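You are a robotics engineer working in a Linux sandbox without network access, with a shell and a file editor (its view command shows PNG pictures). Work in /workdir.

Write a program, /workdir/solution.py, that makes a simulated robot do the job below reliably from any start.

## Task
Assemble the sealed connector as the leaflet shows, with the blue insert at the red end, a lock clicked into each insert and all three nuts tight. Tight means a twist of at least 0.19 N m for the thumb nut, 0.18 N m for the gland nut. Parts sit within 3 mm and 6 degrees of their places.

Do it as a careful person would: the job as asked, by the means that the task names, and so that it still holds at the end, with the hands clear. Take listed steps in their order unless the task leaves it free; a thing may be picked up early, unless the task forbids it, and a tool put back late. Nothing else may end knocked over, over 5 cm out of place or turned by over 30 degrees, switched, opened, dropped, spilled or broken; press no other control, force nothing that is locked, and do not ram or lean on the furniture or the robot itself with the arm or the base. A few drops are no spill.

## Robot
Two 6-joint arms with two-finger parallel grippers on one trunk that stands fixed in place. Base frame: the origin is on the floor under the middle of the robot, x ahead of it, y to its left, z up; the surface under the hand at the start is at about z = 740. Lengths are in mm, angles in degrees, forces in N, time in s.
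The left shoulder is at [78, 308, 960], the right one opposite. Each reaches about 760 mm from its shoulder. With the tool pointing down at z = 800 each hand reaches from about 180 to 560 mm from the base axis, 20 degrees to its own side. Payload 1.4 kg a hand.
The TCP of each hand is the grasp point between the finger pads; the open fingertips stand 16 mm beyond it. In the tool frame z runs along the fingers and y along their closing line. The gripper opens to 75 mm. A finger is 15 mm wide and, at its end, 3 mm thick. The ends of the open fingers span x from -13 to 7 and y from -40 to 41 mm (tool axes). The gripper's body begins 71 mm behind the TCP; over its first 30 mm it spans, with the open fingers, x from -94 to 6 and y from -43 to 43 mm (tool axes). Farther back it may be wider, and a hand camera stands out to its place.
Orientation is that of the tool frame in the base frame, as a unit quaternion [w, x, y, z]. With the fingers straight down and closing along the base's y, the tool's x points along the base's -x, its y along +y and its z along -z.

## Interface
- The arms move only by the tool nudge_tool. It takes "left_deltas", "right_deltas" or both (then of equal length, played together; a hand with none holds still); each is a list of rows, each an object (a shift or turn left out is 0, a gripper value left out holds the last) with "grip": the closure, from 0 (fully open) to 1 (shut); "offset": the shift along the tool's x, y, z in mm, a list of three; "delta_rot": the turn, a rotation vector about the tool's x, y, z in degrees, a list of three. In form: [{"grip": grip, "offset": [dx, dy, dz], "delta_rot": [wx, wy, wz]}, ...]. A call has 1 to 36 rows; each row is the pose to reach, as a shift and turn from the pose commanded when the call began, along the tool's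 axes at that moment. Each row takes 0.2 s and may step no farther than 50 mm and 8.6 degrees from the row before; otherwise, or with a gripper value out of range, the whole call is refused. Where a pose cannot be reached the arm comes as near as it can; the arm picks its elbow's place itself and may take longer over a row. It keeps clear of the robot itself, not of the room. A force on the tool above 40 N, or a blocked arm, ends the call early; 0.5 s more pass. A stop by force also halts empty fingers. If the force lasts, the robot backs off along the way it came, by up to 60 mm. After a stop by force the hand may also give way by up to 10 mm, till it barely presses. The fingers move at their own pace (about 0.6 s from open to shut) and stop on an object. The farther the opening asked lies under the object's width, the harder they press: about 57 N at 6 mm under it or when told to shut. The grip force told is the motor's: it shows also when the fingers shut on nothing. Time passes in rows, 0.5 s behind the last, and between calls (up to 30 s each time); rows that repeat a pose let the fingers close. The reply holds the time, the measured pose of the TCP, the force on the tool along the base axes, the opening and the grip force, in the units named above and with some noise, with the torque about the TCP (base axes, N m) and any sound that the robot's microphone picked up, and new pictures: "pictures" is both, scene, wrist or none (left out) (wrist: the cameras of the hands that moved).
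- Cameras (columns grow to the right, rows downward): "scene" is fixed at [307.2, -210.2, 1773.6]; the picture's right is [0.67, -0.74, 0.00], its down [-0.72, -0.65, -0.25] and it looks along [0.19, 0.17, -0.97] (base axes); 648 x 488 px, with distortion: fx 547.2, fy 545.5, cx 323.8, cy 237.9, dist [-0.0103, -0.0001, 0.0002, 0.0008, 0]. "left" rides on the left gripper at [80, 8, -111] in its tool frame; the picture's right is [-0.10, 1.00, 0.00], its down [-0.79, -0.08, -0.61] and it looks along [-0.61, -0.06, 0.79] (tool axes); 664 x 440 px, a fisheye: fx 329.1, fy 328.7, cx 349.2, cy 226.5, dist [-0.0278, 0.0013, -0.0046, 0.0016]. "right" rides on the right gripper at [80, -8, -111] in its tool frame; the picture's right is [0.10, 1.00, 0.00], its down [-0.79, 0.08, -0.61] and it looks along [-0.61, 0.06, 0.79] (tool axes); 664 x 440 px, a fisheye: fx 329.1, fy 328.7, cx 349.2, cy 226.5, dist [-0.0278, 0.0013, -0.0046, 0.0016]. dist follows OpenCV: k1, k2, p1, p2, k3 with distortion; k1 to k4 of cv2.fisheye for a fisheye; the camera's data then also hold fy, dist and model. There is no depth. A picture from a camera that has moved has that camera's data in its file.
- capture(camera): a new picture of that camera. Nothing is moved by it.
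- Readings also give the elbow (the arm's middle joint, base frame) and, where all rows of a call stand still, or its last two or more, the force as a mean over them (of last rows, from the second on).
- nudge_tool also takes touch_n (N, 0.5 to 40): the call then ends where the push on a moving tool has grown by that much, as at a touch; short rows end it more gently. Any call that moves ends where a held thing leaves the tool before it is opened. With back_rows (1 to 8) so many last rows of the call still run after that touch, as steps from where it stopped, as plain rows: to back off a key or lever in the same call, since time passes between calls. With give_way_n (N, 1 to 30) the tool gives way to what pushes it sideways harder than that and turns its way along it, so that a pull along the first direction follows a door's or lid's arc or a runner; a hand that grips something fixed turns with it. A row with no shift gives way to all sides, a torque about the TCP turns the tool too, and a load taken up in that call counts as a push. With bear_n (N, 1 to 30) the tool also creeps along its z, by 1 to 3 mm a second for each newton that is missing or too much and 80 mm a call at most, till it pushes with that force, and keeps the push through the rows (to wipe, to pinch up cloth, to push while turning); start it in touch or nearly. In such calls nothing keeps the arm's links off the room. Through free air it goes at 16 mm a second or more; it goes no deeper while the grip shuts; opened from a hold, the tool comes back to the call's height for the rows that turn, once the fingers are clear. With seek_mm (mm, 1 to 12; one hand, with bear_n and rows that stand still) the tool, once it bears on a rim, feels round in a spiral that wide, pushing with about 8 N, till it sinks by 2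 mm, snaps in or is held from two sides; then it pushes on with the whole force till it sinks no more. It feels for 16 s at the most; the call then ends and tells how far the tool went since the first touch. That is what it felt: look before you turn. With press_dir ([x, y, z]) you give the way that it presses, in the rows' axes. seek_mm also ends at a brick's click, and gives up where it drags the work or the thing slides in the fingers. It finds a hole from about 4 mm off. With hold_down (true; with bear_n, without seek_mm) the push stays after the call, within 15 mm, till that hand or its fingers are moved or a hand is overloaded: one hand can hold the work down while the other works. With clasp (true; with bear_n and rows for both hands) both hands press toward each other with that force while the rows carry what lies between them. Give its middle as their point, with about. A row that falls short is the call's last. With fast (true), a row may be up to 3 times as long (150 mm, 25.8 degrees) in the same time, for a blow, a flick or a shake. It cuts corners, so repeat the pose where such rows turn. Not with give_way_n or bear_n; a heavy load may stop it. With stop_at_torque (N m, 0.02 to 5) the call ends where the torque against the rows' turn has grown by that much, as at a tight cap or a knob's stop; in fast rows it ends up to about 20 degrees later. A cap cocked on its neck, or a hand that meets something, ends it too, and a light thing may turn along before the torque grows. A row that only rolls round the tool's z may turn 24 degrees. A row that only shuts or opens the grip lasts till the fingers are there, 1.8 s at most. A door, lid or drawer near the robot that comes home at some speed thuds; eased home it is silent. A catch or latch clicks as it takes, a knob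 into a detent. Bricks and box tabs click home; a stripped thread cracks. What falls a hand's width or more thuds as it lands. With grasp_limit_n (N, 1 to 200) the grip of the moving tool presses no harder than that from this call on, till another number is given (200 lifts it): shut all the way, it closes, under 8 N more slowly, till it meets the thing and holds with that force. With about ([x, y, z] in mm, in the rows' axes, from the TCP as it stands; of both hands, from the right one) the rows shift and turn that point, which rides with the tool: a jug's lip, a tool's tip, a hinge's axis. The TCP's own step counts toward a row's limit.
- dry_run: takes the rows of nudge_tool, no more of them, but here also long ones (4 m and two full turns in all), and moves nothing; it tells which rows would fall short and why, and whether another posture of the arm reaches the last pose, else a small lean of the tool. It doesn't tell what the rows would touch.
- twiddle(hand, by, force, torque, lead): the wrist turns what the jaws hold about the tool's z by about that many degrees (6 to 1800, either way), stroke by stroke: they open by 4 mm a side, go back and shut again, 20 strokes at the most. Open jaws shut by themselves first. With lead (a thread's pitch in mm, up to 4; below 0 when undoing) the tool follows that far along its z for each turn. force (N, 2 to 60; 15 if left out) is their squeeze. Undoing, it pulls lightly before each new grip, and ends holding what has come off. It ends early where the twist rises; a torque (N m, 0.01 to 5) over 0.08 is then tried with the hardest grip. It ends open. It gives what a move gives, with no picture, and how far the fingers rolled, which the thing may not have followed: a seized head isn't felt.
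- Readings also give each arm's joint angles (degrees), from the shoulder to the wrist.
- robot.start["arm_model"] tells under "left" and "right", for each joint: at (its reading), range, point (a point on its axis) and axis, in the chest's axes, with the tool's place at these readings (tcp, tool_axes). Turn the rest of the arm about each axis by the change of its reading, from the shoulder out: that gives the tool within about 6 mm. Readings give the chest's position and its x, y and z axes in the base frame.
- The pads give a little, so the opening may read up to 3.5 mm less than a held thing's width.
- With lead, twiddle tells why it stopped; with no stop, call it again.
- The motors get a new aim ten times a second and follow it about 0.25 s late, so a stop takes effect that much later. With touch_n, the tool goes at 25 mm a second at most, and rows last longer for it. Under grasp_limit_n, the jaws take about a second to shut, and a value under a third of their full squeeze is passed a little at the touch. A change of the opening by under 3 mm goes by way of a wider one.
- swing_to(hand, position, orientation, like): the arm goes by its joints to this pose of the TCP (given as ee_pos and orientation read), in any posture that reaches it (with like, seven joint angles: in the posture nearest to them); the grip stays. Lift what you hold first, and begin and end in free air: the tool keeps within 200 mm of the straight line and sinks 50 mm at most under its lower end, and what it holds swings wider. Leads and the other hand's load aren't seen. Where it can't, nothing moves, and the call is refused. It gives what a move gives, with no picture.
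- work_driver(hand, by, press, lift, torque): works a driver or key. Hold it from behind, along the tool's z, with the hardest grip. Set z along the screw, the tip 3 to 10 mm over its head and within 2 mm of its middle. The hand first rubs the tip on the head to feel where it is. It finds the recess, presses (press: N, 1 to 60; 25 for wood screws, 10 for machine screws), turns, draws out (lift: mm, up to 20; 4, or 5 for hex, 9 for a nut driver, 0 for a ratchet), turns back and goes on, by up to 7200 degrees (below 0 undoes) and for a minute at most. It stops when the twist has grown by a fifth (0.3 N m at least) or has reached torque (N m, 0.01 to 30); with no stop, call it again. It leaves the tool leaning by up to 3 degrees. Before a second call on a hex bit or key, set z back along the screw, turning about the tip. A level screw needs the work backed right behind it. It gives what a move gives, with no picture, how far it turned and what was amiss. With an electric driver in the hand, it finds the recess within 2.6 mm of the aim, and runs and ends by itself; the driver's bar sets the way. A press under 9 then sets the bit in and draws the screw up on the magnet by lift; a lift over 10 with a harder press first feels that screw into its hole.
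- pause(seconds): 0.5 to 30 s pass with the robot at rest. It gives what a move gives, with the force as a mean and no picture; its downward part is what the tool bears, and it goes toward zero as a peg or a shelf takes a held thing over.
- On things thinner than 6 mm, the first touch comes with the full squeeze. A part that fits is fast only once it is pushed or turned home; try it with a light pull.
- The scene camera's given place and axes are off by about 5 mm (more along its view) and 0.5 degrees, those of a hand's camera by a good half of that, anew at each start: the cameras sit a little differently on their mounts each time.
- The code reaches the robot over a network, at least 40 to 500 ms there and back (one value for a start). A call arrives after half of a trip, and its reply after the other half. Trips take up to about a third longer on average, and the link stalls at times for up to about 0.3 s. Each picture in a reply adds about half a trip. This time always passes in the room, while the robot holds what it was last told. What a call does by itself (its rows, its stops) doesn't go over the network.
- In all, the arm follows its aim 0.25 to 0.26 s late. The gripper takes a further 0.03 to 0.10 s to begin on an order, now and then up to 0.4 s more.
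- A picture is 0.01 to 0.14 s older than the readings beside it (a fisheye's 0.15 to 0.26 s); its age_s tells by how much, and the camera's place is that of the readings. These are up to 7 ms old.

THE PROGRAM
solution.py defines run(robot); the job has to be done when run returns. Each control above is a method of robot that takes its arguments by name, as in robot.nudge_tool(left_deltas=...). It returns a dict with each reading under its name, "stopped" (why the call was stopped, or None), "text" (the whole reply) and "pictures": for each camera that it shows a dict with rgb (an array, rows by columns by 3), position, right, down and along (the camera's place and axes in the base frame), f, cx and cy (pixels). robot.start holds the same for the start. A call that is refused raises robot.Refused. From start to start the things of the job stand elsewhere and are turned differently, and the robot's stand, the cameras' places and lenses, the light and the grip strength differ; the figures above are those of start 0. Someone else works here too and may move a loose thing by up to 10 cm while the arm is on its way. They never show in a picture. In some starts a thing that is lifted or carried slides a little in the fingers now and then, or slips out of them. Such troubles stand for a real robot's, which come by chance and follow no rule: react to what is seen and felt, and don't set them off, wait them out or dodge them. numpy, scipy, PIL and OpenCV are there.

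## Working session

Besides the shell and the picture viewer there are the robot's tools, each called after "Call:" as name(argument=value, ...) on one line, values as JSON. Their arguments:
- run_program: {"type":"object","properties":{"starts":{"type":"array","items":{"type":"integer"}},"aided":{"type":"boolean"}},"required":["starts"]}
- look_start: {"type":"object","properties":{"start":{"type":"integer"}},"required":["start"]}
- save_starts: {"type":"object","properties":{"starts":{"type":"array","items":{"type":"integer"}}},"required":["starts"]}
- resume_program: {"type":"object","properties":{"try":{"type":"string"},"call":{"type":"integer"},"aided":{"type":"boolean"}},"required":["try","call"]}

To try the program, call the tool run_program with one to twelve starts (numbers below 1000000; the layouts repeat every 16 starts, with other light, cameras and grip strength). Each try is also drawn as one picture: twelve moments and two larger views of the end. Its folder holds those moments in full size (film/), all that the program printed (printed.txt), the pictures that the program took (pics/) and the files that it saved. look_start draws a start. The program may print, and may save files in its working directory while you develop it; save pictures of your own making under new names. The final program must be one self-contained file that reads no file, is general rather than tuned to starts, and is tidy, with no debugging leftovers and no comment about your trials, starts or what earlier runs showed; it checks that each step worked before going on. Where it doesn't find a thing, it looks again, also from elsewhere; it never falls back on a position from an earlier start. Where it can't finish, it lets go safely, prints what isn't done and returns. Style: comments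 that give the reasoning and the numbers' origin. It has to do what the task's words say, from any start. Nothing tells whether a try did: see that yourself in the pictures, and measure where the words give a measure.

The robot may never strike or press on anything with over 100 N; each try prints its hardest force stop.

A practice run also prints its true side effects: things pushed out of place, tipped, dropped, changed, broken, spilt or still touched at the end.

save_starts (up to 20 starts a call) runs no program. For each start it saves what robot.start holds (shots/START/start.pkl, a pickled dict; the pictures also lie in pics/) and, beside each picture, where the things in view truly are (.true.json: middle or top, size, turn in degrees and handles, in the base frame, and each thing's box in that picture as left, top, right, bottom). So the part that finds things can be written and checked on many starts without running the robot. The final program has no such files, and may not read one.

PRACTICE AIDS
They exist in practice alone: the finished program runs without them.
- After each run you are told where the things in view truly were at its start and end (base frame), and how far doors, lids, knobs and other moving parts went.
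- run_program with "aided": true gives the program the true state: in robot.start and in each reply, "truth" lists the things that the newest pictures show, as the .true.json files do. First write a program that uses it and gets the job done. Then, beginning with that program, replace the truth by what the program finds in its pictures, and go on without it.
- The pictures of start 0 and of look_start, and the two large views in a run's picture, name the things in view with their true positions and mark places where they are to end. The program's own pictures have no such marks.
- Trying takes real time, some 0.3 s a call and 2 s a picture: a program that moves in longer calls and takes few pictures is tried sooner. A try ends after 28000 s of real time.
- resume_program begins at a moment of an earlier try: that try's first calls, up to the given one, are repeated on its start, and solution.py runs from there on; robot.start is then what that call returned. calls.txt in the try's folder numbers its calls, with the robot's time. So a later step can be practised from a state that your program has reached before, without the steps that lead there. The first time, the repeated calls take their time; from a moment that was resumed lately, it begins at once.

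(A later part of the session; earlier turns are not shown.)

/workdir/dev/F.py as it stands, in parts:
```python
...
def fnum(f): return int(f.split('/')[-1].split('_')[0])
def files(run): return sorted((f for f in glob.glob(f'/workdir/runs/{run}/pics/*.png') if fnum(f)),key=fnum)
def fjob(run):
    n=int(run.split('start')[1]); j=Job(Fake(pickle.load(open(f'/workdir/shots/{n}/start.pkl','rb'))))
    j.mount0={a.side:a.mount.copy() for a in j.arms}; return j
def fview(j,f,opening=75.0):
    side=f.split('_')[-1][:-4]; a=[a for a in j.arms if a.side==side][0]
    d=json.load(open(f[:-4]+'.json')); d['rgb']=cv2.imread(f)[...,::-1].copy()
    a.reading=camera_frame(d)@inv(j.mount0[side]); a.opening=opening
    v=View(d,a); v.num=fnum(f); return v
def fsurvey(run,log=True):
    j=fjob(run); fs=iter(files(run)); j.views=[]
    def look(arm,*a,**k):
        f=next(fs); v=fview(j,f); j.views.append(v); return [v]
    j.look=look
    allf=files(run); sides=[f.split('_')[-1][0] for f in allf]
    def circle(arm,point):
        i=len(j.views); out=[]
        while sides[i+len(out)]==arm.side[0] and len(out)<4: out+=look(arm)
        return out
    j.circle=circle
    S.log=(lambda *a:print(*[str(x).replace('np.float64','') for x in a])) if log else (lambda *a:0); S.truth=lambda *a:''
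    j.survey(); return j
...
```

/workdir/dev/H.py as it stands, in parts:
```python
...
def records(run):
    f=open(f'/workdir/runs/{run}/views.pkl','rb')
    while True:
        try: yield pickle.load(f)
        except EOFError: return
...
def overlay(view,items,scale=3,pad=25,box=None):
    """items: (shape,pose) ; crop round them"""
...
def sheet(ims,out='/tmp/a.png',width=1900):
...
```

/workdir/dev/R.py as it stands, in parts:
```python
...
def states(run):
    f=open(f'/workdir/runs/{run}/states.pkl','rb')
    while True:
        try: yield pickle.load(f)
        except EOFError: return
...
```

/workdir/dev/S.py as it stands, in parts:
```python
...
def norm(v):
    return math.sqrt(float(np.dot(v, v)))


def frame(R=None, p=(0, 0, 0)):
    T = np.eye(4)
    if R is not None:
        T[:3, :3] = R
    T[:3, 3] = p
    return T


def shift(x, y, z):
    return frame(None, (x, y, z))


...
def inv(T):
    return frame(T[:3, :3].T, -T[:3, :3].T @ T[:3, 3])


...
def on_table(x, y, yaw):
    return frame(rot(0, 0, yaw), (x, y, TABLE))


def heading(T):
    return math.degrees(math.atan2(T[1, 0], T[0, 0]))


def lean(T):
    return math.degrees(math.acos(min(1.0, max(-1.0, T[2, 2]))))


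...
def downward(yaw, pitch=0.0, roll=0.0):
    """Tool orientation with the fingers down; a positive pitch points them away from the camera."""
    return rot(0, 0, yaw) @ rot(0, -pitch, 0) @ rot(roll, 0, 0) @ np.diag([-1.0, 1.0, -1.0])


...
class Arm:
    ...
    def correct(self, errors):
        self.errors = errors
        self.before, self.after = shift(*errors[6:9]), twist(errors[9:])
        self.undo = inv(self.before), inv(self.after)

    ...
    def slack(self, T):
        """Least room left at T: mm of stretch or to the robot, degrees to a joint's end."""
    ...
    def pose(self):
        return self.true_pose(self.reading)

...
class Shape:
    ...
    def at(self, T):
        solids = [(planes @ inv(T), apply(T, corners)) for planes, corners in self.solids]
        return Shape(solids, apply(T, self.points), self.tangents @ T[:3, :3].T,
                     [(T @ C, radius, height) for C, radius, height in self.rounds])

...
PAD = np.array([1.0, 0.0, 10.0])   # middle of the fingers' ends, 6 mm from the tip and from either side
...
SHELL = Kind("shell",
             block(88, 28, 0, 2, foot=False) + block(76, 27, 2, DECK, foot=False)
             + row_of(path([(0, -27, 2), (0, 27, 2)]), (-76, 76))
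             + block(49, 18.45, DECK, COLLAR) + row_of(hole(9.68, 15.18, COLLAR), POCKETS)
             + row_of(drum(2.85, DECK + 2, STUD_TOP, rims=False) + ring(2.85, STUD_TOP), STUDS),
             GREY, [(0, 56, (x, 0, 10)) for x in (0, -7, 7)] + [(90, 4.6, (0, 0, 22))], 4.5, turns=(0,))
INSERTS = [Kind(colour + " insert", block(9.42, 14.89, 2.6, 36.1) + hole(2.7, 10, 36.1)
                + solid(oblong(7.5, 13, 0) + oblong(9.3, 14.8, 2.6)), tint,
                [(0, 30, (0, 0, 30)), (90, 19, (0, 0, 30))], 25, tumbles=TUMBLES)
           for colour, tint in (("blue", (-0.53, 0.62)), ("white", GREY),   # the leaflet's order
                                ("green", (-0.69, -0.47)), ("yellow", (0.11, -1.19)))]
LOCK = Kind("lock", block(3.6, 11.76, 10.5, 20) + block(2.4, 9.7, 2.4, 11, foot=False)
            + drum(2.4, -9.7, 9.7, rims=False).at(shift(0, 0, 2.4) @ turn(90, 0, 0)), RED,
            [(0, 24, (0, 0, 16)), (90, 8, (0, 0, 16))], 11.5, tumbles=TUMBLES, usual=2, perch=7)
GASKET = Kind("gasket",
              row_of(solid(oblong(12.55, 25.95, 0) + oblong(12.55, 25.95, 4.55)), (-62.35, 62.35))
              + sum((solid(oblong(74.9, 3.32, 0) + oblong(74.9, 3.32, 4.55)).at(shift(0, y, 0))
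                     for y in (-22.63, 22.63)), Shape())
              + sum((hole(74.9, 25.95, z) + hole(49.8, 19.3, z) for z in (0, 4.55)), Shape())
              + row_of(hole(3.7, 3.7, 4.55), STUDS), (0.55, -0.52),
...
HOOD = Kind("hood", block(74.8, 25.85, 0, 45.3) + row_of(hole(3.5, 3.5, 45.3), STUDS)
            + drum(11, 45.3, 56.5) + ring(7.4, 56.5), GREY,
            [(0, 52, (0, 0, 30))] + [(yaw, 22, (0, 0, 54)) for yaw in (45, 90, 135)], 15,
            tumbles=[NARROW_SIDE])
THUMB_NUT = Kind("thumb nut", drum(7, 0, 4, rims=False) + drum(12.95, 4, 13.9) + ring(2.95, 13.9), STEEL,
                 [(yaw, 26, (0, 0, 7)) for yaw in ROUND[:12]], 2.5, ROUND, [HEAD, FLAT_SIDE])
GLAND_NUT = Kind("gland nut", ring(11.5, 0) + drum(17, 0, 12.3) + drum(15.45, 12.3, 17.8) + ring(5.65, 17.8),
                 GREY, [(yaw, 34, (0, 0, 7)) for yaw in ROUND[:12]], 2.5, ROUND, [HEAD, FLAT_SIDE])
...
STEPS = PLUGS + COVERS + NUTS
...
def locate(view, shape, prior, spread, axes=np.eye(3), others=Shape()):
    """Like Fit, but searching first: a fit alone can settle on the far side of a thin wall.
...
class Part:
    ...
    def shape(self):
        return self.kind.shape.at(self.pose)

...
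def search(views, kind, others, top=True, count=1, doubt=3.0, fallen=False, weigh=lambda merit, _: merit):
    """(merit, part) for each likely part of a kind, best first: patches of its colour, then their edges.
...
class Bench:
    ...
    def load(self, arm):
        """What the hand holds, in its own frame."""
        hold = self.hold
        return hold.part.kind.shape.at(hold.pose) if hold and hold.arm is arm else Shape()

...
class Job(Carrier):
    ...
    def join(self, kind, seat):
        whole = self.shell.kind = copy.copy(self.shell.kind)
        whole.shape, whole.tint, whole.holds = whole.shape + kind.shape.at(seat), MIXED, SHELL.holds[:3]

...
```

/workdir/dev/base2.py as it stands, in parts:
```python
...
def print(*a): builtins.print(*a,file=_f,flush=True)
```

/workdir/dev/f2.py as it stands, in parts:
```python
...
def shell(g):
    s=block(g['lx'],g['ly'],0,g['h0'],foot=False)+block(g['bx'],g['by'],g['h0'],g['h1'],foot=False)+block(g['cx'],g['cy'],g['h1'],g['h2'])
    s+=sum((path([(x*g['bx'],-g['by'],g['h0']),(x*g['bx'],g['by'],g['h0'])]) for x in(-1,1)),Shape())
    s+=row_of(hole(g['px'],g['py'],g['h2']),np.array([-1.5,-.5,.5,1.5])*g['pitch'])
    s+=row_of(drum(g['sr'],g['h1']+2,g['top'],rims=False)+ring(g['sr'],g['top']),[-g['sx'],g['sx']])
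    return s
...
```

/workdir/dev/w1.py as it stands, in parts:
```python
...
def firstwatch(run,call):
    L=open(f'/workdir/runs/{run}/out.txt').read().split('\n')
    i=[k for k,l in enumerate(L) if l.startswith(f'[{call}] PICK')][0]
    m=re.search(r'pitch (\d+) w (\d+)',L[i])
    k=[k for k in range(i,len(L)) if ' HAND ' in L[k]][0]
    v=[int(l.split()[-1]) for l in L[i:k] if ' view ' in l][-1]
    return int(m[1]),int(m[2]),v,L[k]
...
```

View /tmp/a.png

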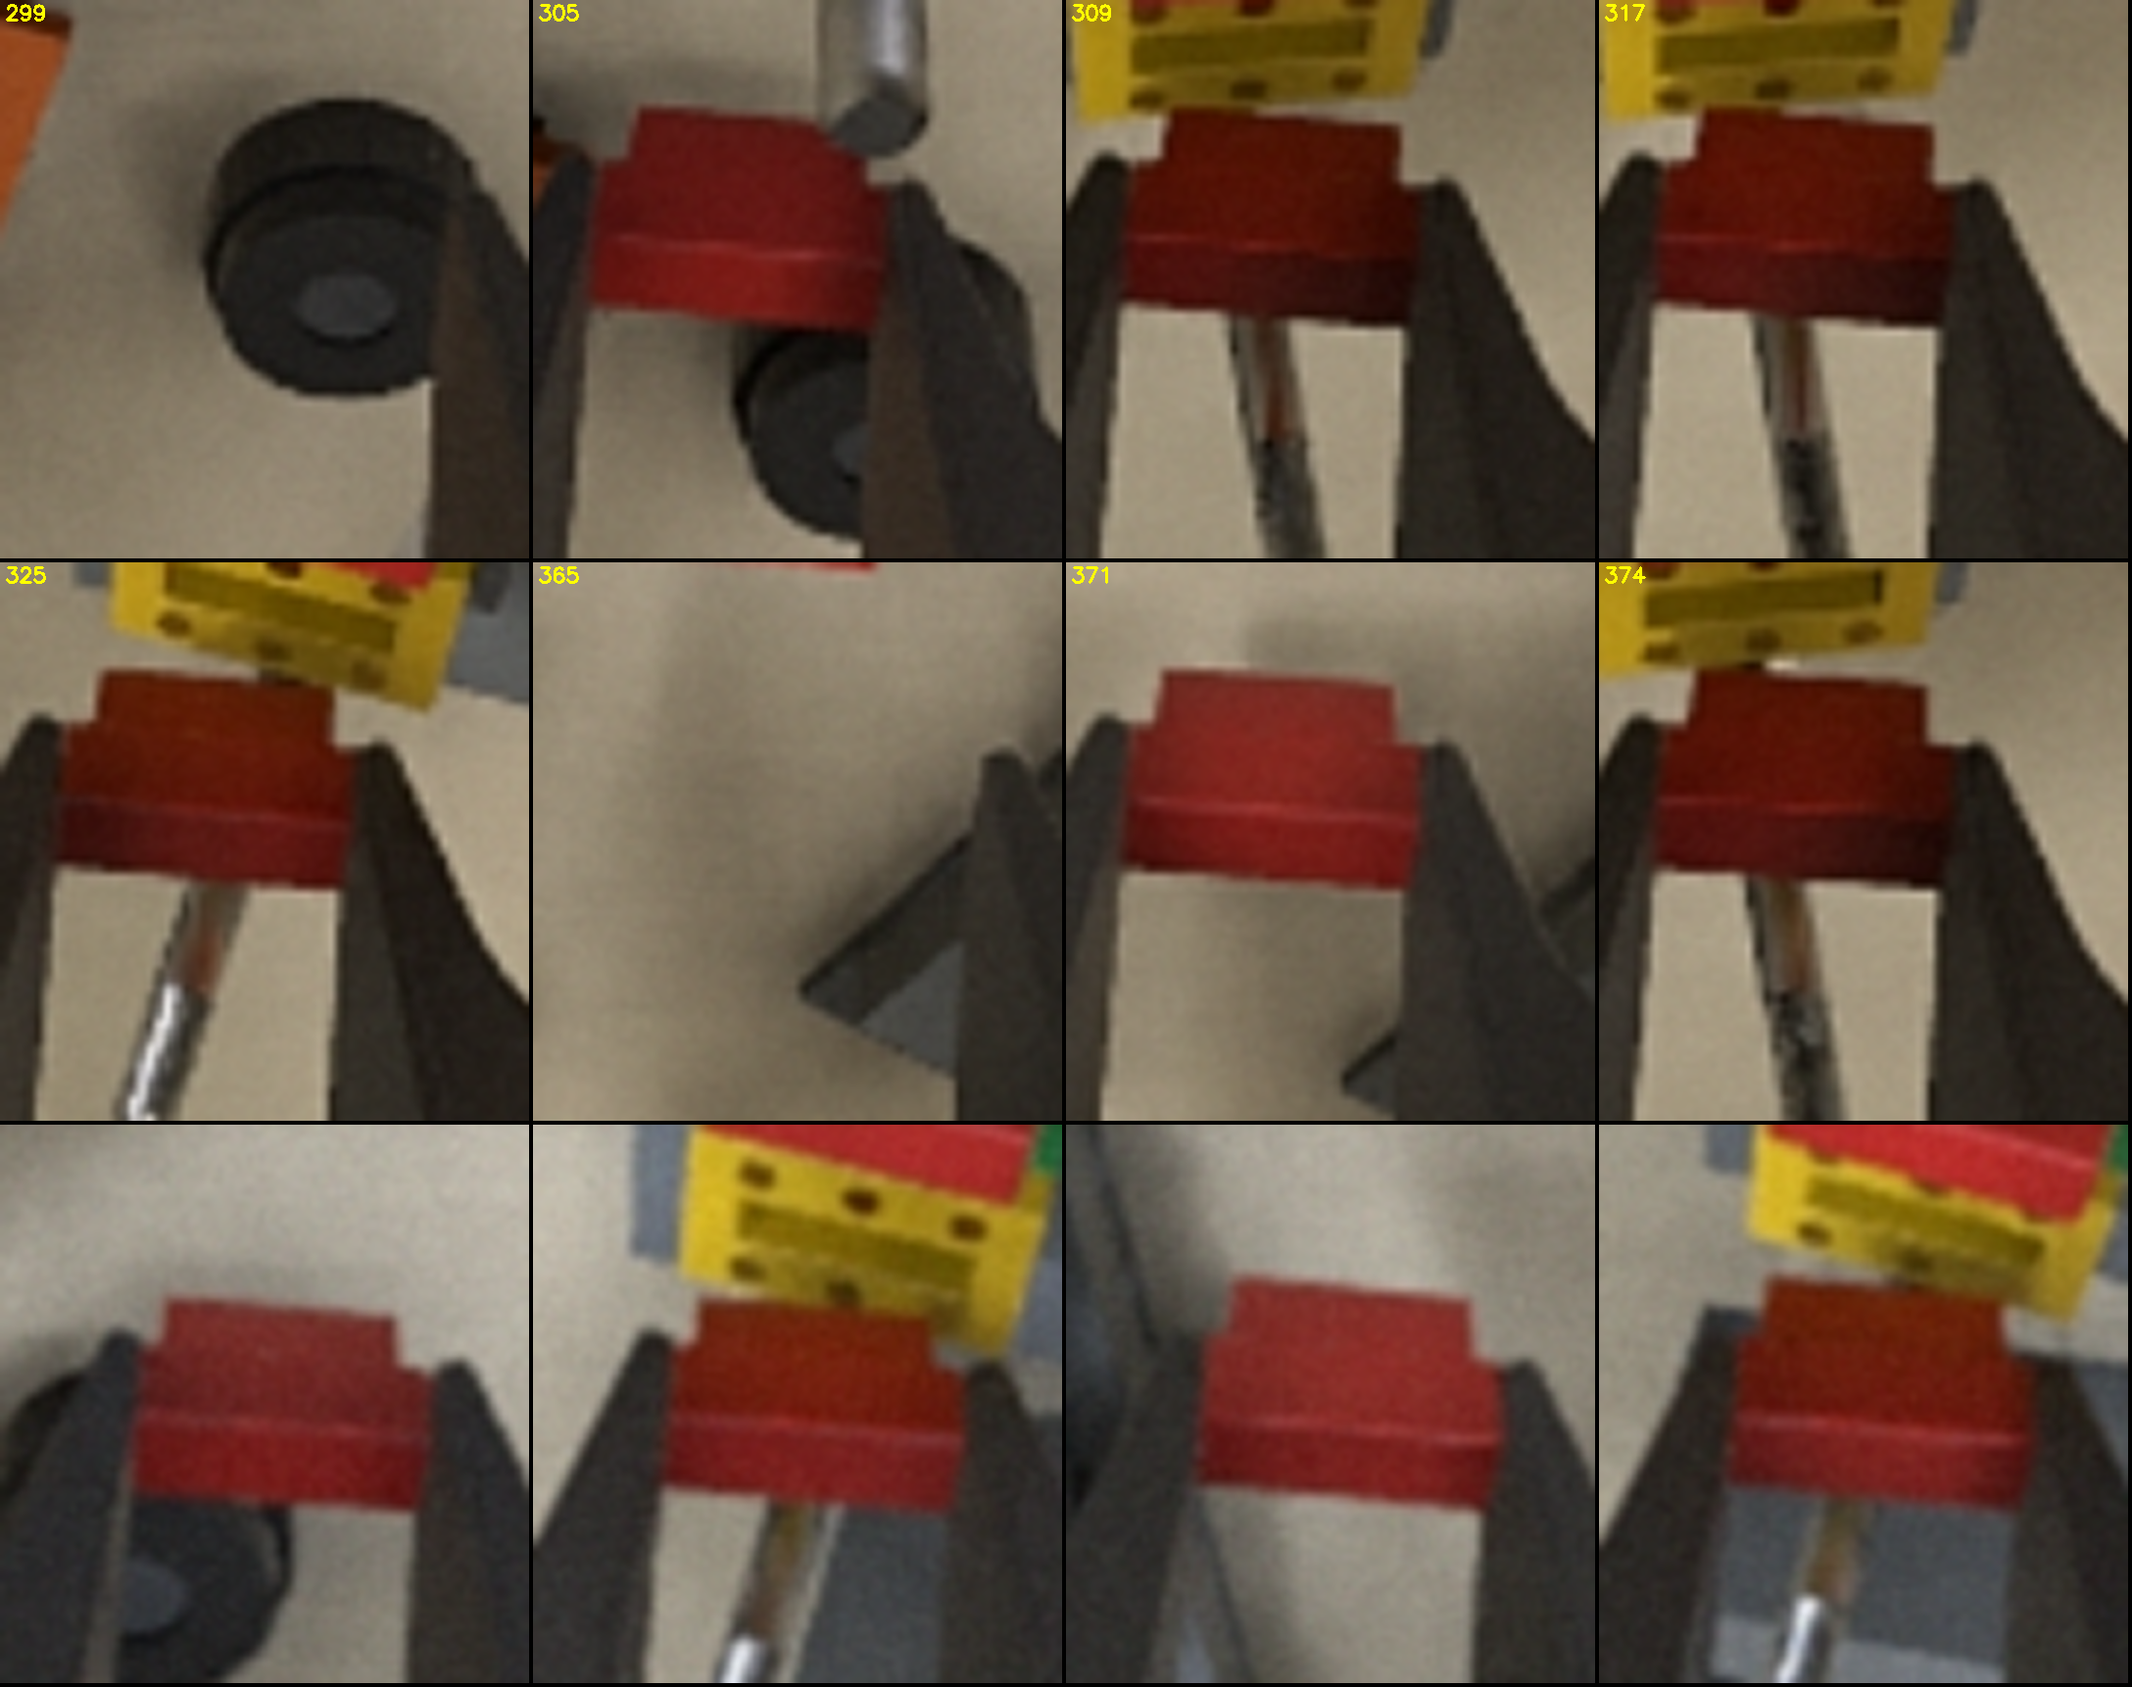

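```bash
cd /workdir/runs; sed -n 125p ../src/b_arm.py; awk -F'[][]' '($2>=308 && $2<=331) || ($2>=373 && $2<=384)' 033_start21/out.txt | grep -E "^\[[0-9]+\] [lr] |ENTER" | sed 's/np.float64//g' | cut -c1-150
```

```text
        log(self.side[0], len(rows), 'at', self.pose[:3, 3].round(1), 'err', untwist(inv(frame(None, poses[-1][:3, 3])) @ self.pose @ frame(poses[-1][:3, :3].T)).round(1), 'F', self.force.round(1), 'w', self.opening, {k: v for k, v in options.items() if k != 'pictures'} or '', extra(self.reply))  # DBG
[308] r 2 at [407.3 -84.8 825.9] err [ 0.2 -0.5  0.2  0.2 -0.  -0.1] F [ 0.7  0.9 -0.4] w 22.7  
[309] r 6 at [408.6 -82.5 814. ] err [ 0.1 -0.2  0.9 -0.3 -0.3 -0.3] F [-0.5  0.2  0.4] w 22.7  
[310] r 5 at [408.2 -80.5 811.6] err [-0.1  1.8 -0.3  0.2  0.   0. ] F [-0.8 -0.1  0.2] w 22.7  
[311] r 12 at [409.1 -84.1 809.9] err [ 7.   9.   4.3  2.4 -1.6  0.2] F [2.1 0.4 2.6] w 22.7  
[312] r 6 at [416.6 -83.1 811.3] err [ 7.4  8.4  6.3  2.9 -1.8 -0.4] F [ 0.8  0.3 10. ] w 22.7  
[313] r 7 at [415.5 -77.6 810. ] err [ 5.4  9.1  7.7  2.8 -1.2  0.4] F [-0.7  1.3 17.6] w 22.7  
[314] r 3 at [416.3 -76.2 809.6] err [ 0.9  1.1  7.9  0.8 -0.2  0.5] F [-1.7 -1.  18.5] w 22.7  
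[314] ENTER [-1 -1] [(0.1), (1.4), (101.4), (inf)] 2.5 2.4 [ 1.6 -0.7] [-1.7 -1.  18.5]
[315] r 4 at [414.1 -75.9 814.4] err [ -2.3   0.3 -10.9  -0.3   0.5  -0.3] F [-0.6 -0.2 -0.9] w 22.7  
[316] r 5 at [409.4 -83.7 823. ] err [ 0.6 -1.4  1.  -0.5 -0.  -0. ] F [0.5 0.1 0. ] w 22.7  
[317] r 6 at [408.6 -81.8 813.8] err [ 0.2  0.4  0.4  0.  -0.  -0. ] F [-0.4  0.2  0.4] w 22.7  
[318] r 5 at [407.3 -81.9 811.6] err [-0.9  0.4 -0.3  0.  -0.  -0.1] F [-0.3 -0.8  0.9] w 22.7  
[319] r 12 at [409.6 -83.6 809.2] err [ 7.5  9.5  5.3  2.2 -1.8  0.3] F [1.2 0.7 4. ] w 22.7  
[320] r 6 at [417.  -82.6 811.4] err [ 7.8  8.8  7.9  2.4 -2.2 -0.1] F [ 0.8 -1.2 11.4] w 22.7  
[321] r 7 at [416.4 -77.2 810.2] err [ 6.2  9.4  9.5  2.5 -1.6  0.1] F [ 0.4  1.3 16.2] w 22.7  
[322] r 3 at [417.2 -75.5 810.1] err [0.7 1.5 9.8 0.4 0.  0.4] F [-1.  -0.8 17. ] w 22.7  
[322] ENTER [-1 -1] [(0.0), (1.3), (101.5), (inf)] 4.0 2.9 [ 2.7 -0.8] [-1.  -0.8 17. ]
[323] r 4 at [416.2 -76.1 815.2] err [ -0.9  -0.6 -10.   -0.3   0.3  -0.1] F [-0.6  0.3 -0.4] w 22.7  
[324] r 5 at [405.4 -75.  822. ] err [-1.7  0.3  0.1  0.1 -0.1  0.2] F [ 0.5  1.1 -0.7] w 22.7  
[325] r 6 at [407.  -75.  815.2] err [ 1.4 -0.3  0.7 -0.  -0.5 -0.4] F [-0.6 -0.5  0.5] w 22.7  
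[326] r 5 at [406.3 -73.6 812.3] err [-0.2  0.4 -0.  -0.1  0.1  0. ] F [-0.8  0.2 -0.2] w 22.7  
[327] r 12 at [405.8 -69.3 809.3] err [ 9.9 -1.9  6.  -0.9 -2.3 -0.4] F [ 1.  -0.3  6.5] w 22.7  
[328] r 6 at [413.4 -68.2 811.5] err [10.5 -2.7  9.  -1.3 -2.9  1. ] F [ 0.4  0.1 11.8] w 22.7  
[329] r 7 at [414.8 -73.3 809.5] err [ 8.7 -4.3  9.7 -1.5 -2.4  0.4] F [ 0.7 -1.1 19.3] w 22.7  
[330] r 3 at [416.5 -74.3 809.5] err [ 1.6 -0.8 10.2 -0.2 -0.6  0.2] F [-1.  -0.1 18.6] w 22.7  
[330] ENTER [-1  1] [(-0.2), (1.5), (101.7), (inf)] 5.0 2.2 [1.5 2. ] [-1.  -0.1 18.6]
[331] r 4 at [416.1 -74.5 814. ] err [ -0.4  -0.2 -11.4  -0.1   0.5  -0. ] F [-1.9 -1.8 -0.6] w 22.7  
[373] r 2 at [403.9 -83.3 823.5] err [-0.5 -1.1  0.1 -0.1  0.5 -0.1] F [ 0.  -0.1 -0.6] w 22.7  
[374] r 6 at [409.5 -80.7 813.9] err [ 1.4  0.8  1.   0.  -0.3 -0.3] F [-0.9 -0.3  0.1] w 22.7  
[375] r 5 at [407.4 -80.8 811.3] err [-0.9  1.1 -0.6  0.1  0.1 -0.1] F [ 0.8 -0.5 -0.3] w 22.7  
[376] r 12 at [407.  -84.  808.1] err [ 4.7  8.7  2.8  2.  -1.   0. ] F [-0.7  0.9  3.3] w 22.7  
[377] r 6 at [413.  -85.5 805.7] err [ 3.7  5.6  0.9  1.5 -1.1 -0.2] F [-1.2  1.3  0.1] w 22.7  
[378] r 7 at [412.1 -80.  802.5] err [ 1.8  6.3  0.4  1.9 -0.2 -0.1] F [-0.1  0.2  0.7] w 22.7  
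[379] r 3 at [411.2 -77.8 801.8] err [-0.4  2.4  0.1  0.6 -0.1 -0. ] F [-0.3 -0.7  0.6] w 22.7  heard: snap
[379] ENTER [-1 -1] [(0.5), (1.5), (100.9), (inf)] 2.5 -5.4 [-3.1 -2.8] [-0.3 -0.7  0.6]
[380] r 3 at [411.3 -77.8 801.8] err [-0.3  2.4  0.1  0.6 -0.1 -0. ] F [-1.1 -0.4  0.7] w 22.7  
[381] r 2 at [411.5 -78.2 801. ] err [-0.1  2.   2.3  0.6 -0.1 -0. ] F [0.  0.8 5.8] w 22.7  
[382] r 2 at [411.1 -77.9 800.2] err [-0.5  2.3  4.6  0.4 -0.   0.1] F [-1.9 -0.4 10. ] w 22.7  
[383] r 2 at [411.2 -78.1 799.5] err [-0.4  2.1  6.9  0.4  0.1  0.1] F [-1.5 -0.8 14.7] w 22.7  
[384] r 2 at [410.8 -78.  799. ] err [-0.8  2.1  9.4  0.4 -0.   0.1] F [ 0.5  0.6 20. ] w 22.7  
```

```bash
cd /workdir/runs; python - <<'EOF'
import glob,re,numpy as np
for run in sorted(glob.glob('033_*')):
    lock=False; out=[]; L=[]
    for l in open(run+'/out.txt'):
        m=re.match(r'\[(\d+)\] (\w+) ?(.*)',l)
        if not m: continue
        t=m[3].replace('np.float64','')
        if m[2]=='TASK': lock='fit the lock' in t
        elif m[2] in 'lr' and lock:
            z=float(re.search(r'at \[([^]]*)\]',t)[1].split()[2]); F=float(re.search(r'F \[([^]]*)\]',t)[1].split()[2]); L.append((int(m[1]),z,F,'snap' in t))
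        elif m[2]=='ENTER' and lock:
            e=float(re.search(r'\] [\d.]+ (-?[\d.]+) \[',t)[1]); ce,ze=L[-1][:2]; f1=L[-4][2]
        elif m[2]=='PUSHED' and lock:
            s=[x for x in L if x[3] and x[0]>ce-5]
            out.append(f"F1 {f1:4.1f} push {t.split()[0]:>4} snap {s[0][0]-ce if s else None:2} {e-2+10.5+s[0][1]-ze if s else 0:4.1f} F{s[0][2]:4.1f}")
    print(run[4:],' | '.join(out))
EOF
```

```text
start19 F1  1.4 push -0.7 snap -1  2.4 F 2.0 | F1  0.7 push -1.2 snap -1  1.2 F 1.4 | F1  0.6 push -1.3 snap  2  0.5 F-0.3 | F1 -0.2 push -0.5 snap  2  0.7 F 7.2
start21 F1  1.3 push -1.5 snap  2  1.2 F 3.1 | F1  1.2 push -1.0 snap  2  1.8 F 1.4 | F1 -0.1 push -1.2 snap  2  1.6 F 3.6 | F1  3.3 push  0.3 snap  0  3.1 F 0.6
start23 F1  0.6 push -0.9 snap  3  0.5 F 6.4 | F1 -0.2 push -0.1 snap -1  2.0 F 1.2 | F1  0.0 push -0.5 snap  2  1.0 F 4.7 | F1  0.9 push  0.4 snap  2  1.8 F 8.1
start24 F1 -0.2 push -0.9 snap  2  2.1 F-0.3 | F1  0.7 push -0.9 snap  2  1.2 F 4.3 | F1 -0.2 push -0.9 snap  0  2.7 F-0.1 | F1  4.4 push  0.3 snap  2  1.8 F 4.9
start32 F1  0.0 push -2.1 snap  3 -1.0 F 6.7 | F1  1.0 push -1.7 snap  2  0.2 F 1.6 | F1  0.6 push -1.6 snap  0  1.9 F-0.5 | F1 -0.3 push  1.3 snap  0  3.3 F-0.1Traceback (most recent call last):
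  File "<stdin>", line 15, in <module>
TypeError: unsupported format string passed to NoneType.__format__
```

```bash
cd /workdir/dev; export OMP_NUM_THREADS=1; (python F.py 034_start52 | tail -10 | cut -c1-200) & (python F.py 034_start56 | tail -10 | cut -c1-200); wait; cat >> F.py <<'EOF'
KINDS={k.name:k for k in [SHELL,LOCK,GASKET,HOOD,THUMB_NUT,GLAND_NUT]+INSERTS}
def sjob(run,joined=0):
    s=pickle.load(open(f'/tmp/sv_{run}.pkl','rb')); j=fjob(run)
    for a,e,m,c in zip(j.arms,s['errors'],s['mount'],s['colour']): a.correct(e); a.mount=m; a.table_colour=c
    j.shell=Part(SHELL,s['shell']); j.parts=[Part(KINDS[n],p) for n,p in s['parts']]; j.clutter=s['clutter']; j.top=s['top']
    j.main=[a for a in j.arms if a.side==s['main']][0]; j.home=j.shell.pose[:3,3]
    for k,seat in STEPS[:joined]: j.join(k,seat)
    S.log=lambda *a:0; S.truth=lambda *a:''
    return j
def fv(run,j,n,opening=75.0): return fview(j,[f for f in files(run) if fnum(f)==n][0],opening)
EOF
cat > q8.py <<'EOF'
from F import *
np.set_printoptions(suppress=True,linewidth=200)
def go(run,joined,pocket,guess,nums,pitch):
    j=sjob(run,joined); ims=[]; hold=None; sh=j.shell.kind.shape
    for n in nums:
        v=fv(run,j,n,22.7)
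        if hold is None:
            hold=max((locate(v,LOCK.shape,v.hand@inv(shift(0,0,16)@frame(downward(0,p))@shift(*-PAD)),[2,1,2,.7,1.2,.7],v.hand[:3,:3]) for p in pitch),key=lambda f:f.score); hold=inv(v.hand)@hold.pose
            guess=max((locate(v,sh,on_table(guess[0]+dx,guess[1]+dy,guess[2]),[9,9,2.5,.7,.7,4]) for dx in(-15,0,15) for dy in (-15,0,15)),key=lambda f:f.score).pose
        f=locate(v,LOCK.shape,v.hand@hold,[1.2,.7,1.2,.7,1.2,.7],v.hand[:3,:3]); hold=inv(v.hand)@f.pose
        g=locate(v,sh,on_table(*guess[:2,3],heading(guess)),[9,9,2.5,.7,.7,4],others=LOCK.shape.at(f.pose)); guess=g.pose
        rel=inv(g.pose@shift(pocket,0,42))@f.pose; ray=g.pose[:3,:3].T@(f.pose[:3,3]-v.eye); 
        print(n,'lock',round(f.score,2),hold[:3,3].round(1),round(180-lean(hold),1),'shell',round(g.score,2),g.pose[:3,3].round(1),round(heading(g.pose),1),'rel',rel[:3,3].round(1),rel[:3,2].round(2),'ray',(ray/norm(ray)).round(2),'slack',round(v.arm.slack(v.hand),1))
        ims.append(overlay(v,[(LOCK.shape,f.pose),(sh,g.pose)],3,box=(270,60,430,290)))
    return ims
ims=go('034_start52',5,-12,(270,5,92),(272,273,280,281,289,290),(0,5,10,15,-5,-10))
ims+=go('034_start56',7,36,(420,-150,-5),(344,345,352,353,361,362),(0,5,10,15,-5,-10))
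sheet(ims[1::2])
EOF
python q8.py
```

```text
FOUND hood [((0.97), 572.0, -237.0, 741.0, 0)]
FOUND blue insert [((0.95), 532.0, 54.0, 740.0, 0)]
FOUND white insert [((0.85), 492.0, 147.0, 741.0, 0)]
FOUND green insert [((0.91), 601.0, 204.0, 739.0, 0)]
FOUND yellow insert [((0.94), 501.0, 100.0, 740.0, 0)]
FOUND gland nut [((0.82), 287.0, -129.0, 740.0, 0), ((0.35), 385.0, -205.0, 735.0, 0)]
FOUND gasket [((0.89), 366.0, -119.0, 752.0, 13)]
FOUND thumb nut [((0.96), 372.0, -131.0, 740.0, 0), ((0.91), 383.0, -206.0, 739.0, 0)]
FOUND lock [((0.88), 532.0, 238.0, 745.0, 90), ((0.88), 530.0, 285.0, 741.0, 0), ((0.86), 596.0, 154.0, 741.0, 0), ((0.85), 324.0, 264.0, 746.0, 90), ((0.31), 506.0, 224.0, 750.0, 0)]
034_start52 right [2, 4, 5, 7, 8, 9, 14, 15, 17, 18, 20, 21, 22, 24, 25, 27, 31, 33, 34, 36]
FOUND hood [((0.93), 518.0, -123.0, 740.0, 0)]
FOUND blue insert [((0.95), 489.0, 108.0, 740.0, 0)]
FOUND white insert [((0.9), 404.0, 95.0, 740.0, 0)]
FOUND green insert [((0.95), 506.0, 148.0, 740.0, 0)]
FOUND yellow insert [((0.99), 498.0, 57.0, 740.0, 0)]
FOUND gland nut [((0.75), 377.0, -151.0, 741.0, 1), ((0.34), 408.0, -94.0, 735.0, 0)]
FOUND gasket [((0.95), 277.0, 64.0, 741.0, 0)]
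FOUND thumb nut [((0.89), 406.0, -97.0, 740.0, 0), ((0.88), 407.0, -6.0, 741.0, 0)]
FOUND lock [((0.92), 367.0, 141.0, 741.0, 0), ((0.87), 619.0, 243.0, 741.0, 0), ((0.86), 396.0, 198.0, 741.0, 0), ((0.8), 509.0, 200.0, 741.0, 0), ((0.31), 391.0, 212.0, 736.0, 90)]
034_start56 right [2, 4, 5, 7, 8, 9, 14, 15, 17, 18, 19, 21, 22, 24, 25, 27, 33, 34, 36, 37]
272 lock 0.8 [ 2.4 -0.6 25.3] 1.2 shell 0.85 [296.7 -10.2 740. ] 91.8 rel [-4.8 -1.  18.2] [-0.31  0.2   0.93] ray [ 0.72 -0.08 -0.68] slack 43.7
273 lock 0.73 [ 2.3 -0.8 25. ] 1.8 shell 0.85 [296.7  -9.9 739.5] 91.7 rel [ 1.4 -1.2  8.4] [-0.33  0.2   0.92] ray [ 0.73 -0.08 -0.67] slack 43.9
280 lock 0.78 [ 2.4 -0.6 24.8] 2.2 shell 0.86 [295.6 -17.6 740.3] 92.1 rel [ 8.2 -2.4 15.5] [-0.32  0.21  0.92] ray [ 0.72 -0.1  -0.68] slack 43.6
281 lock 0.79 [ 2.5 -0.7 24.5] 2.4 shell 0.87 [295.8 -17.6 739.8] 92.2 rel [ 1.5 -1.4  9.7] [-0.32  0.2   0.93] ray [ 0.72 -0.08 -0.69] slack 42.5
289 lock 0.74 [ 2.3 -0.8 24.5] 2.7 shell 0.78 [295.1 -18.5 740.5] 92.3 rel [-1.3  3.5 13.5] [-0.32 -0.21  0.92] ray [ 0.72  0.21 -0.67] slack 42.7
290 lock 0.78 [ 2.6 -1.3 24.4] 2.4 shell 0.78 [295.6 -18.9 740.2] 92.2 rel [ 3.  -0.1  8.9] [-0.31 -0.19  0.93] ray [ 0.71  0.2  -0.67] slack 44.4
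344 lock 0.88 [ 2.8 -0.4 27.7] 2.3 shell 0.41 [ 400.4 -180.9  739. ] 0.7 rel [-48.2  -3.3  14.9] [-0.34  0.19  0.92] ray [ 0.79 -0.06 -0.61] slack 53.4
345 lock 0.86 [ 2.7 -0.4 27.6] 1.9 shell 0.46 [ 397.4 -181.7  739.4] -0.1 rel [-44.6  -1.9   6.4] [-0.34  0.19  0.92] ray [ 0.78 -0.07 -0.62] slack 55.4
352 lock 0.8 [ 2.7 -0.4 27.6] 1.7 shell 0.53 [ 375.3 -180.   740.3] 0.9 rel [-23.5  -2.4  15.2] [-0.29  0.2   0.94] ray [ 0.75 -0.08 -0.66] slack 57.7
353 lock 0.85 [ 2.7 -0.4 27.4] 1.5 shell 0.71 [ 350.2 -181.8  738.6] 0.5 rel [ 2.5 -0.1  8.6] [-0.33  0.2   0.92] ray [ 0.78 -0.08 -0.62] slack 56.6
361 lock 0.79 [ 3.1 -0.6 27. ] 1.7 shell 0.63 [ 350.1 -182.7  740. ] 0.8 rel [ 0.   2.3 16.6] [-0.32 -0.19  0.93] ray [ 0.77  0.18 -0.61] slack 48.0
362 lock 0.85 [ 3.1 -0.3 26.8] 1.5 shell 0.65 [ 350.7 -182.5  738.8] 0.7 rel [1.2 2.2 7.7] [-0.32 -0.2   0.93] ray [ 0.77  0.19 -0.61] slack 47.1
```

View /tmp/a.png

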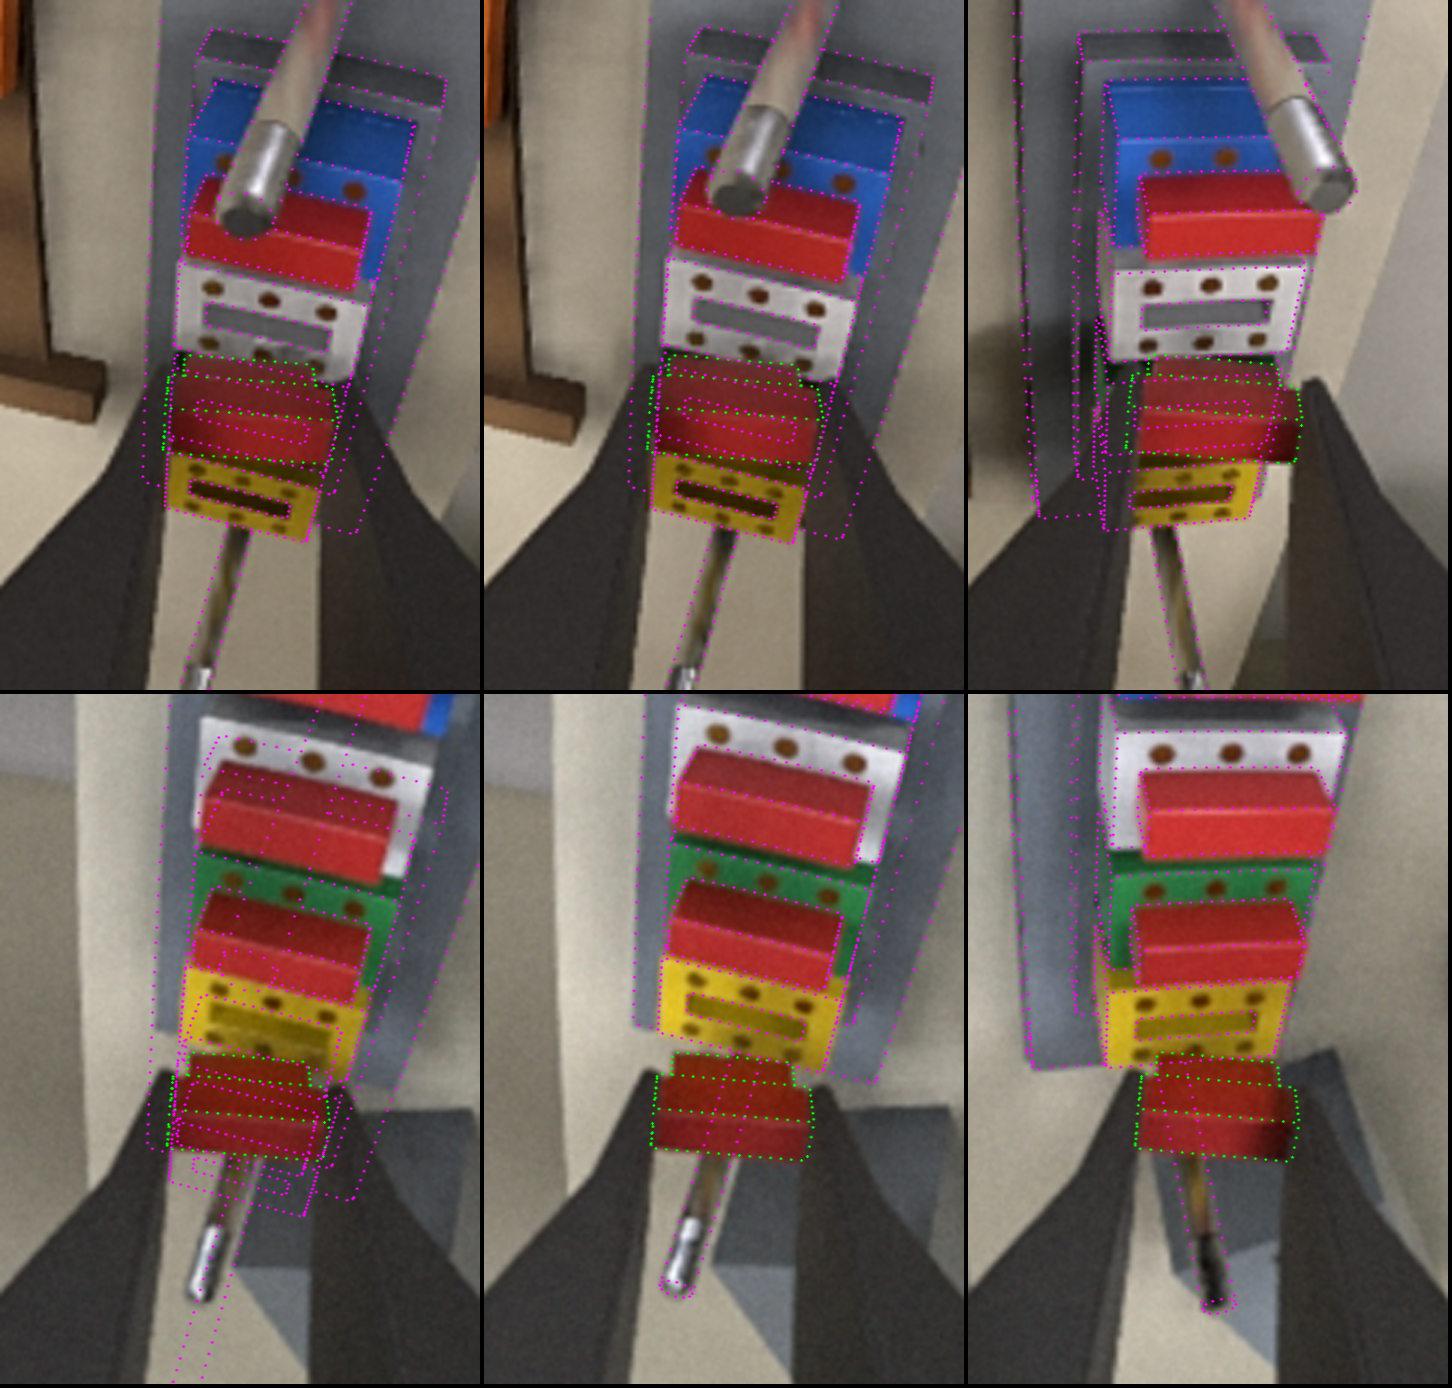

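```bash
cd /workdir/dev; export OMP_NUM_THREADS=1; cat > q9.py <<'EOF'
# collect every lock entry of the logged runs: pictures in hand, and how it went
from R import *
import re
data=[]
for run in sorted(glob.glob('/workdir/runs/033_*'))+[f'/workdir/runs/032_start{n}' for n in (16,17,20,22,25,26,30,31)]:
    name=run.split('/')[-1]; lock=False; L=[]; cur=None; items=[]
    for l in open(run+'/out.txt'):
        m=re.match(r'\[(\d+)\] (\w+) ?(.*)',l)
        if not m: continue
        c,tag,t=int(m[1]),m[2],m[3].replace('np.float64','')
        if tag=='TASK': lock='fit the lock' in t
        if not lock: continue
        if tag=='PICK': cur=dict(run=name,call=c,views=[],enter=[],pitch=int(re.search(r'pitch (\d+)',t)[1]),side=t.split()[1],hand=[]); items.append(cur)
        elif cur is None: continue
        elif tag=='view': last=int(t)
        elif tag=='CONFIRM' and 'confirm' not in cur: cur['confirm']=last
        elif tag=='HAND' and 'push' not in cur: cur['views'].append(last); cur['hand'].append(t)
        elif tag in 'lr':
            z=float(re.search(r'at \[([^]]*)\]',t)[1].split()[2]); F=float(re.search(r'F \[([^]]*)\]',t)[1].split()[2]); L.append((c,z,F,'snap' in t))
        elif tag=='ENTER':
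            e=float(re.search(r'\] [\d.]+ (-?[\d.]+) \[',t)[1]); cur['enter'].append(dict(side=[int(x) for x in t[1:t.index(']')].split()],e=e,call=c,z=L[-1][1],F1=L[-4][2],F2=L[-3][2],nv=len(cur['views'])))
        elif tag=='PUSHED':
            cur['push']=float(t.split()[0]); cur['F']=L[-1][2]
    items=[i for i in items if i['enter']]
    recs={i:v for i,v in enumerate(records(name)) if any(i in it['views'] or i==it['confirm'] for it in items)}
    for it in items:
        it['recs']=[recs[i] for i in it['views']]; it['crec']=recs[it['confirm']]
        st=[s for s in states(name) if s['call']<=it['call']][-1]; it['state']={k:st[k] for k in ('shell','colour','parts')}
    data+=items
pickle.dump(data,open('/tmp/locks.pkl','wb'))
for it in data:
    r=it['recs'][it['enter'][0]['nv']-1]; ray=it['state']['shell'][:3,:3].T@r['reading'][:3,:3]@[-.53,0,.85]
    print(it['run'],it['call'],it['side'][0],it['pitch'],'lead %.2f'%(-ray[0]*it['enter'][0]['side'][0]),'n',len(it['enter']),'F1',it['enter'][0]['F1'],it['enter'][0]['F2'],'push',it.get('push'),it.get('F'))
EOF
python q9.py > /tmp/q9.txt; sort -k6,6g /tmp/q9.txt | awk '{print $1,$3,$4,$6,"n"$8,"F",$10,$11,"push",$13}' | column -c 200
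```

```text
Traceback (most recent call last):
  File "/workdir/dev/q9.py", line 21, in <module>
    e=float(re.search(r'\] [\d.]+ (-?[\d.]+) \[',t)[1]); cur['enter'].append(dict(side=[int(x) for x in t[1:t.index(']')].split()],e=e,call=c,z=L[-1][1],F1=L[-4][2],F2=L[-3][2],nv=len(cur['views'])))
            ~~~~~~~~~~~~~~~~~~~~~~~~~~~~~~~~~~~~~~~^^^
TypeError: 'NoneType' object is not subscriptable
bash: column: command not found
```

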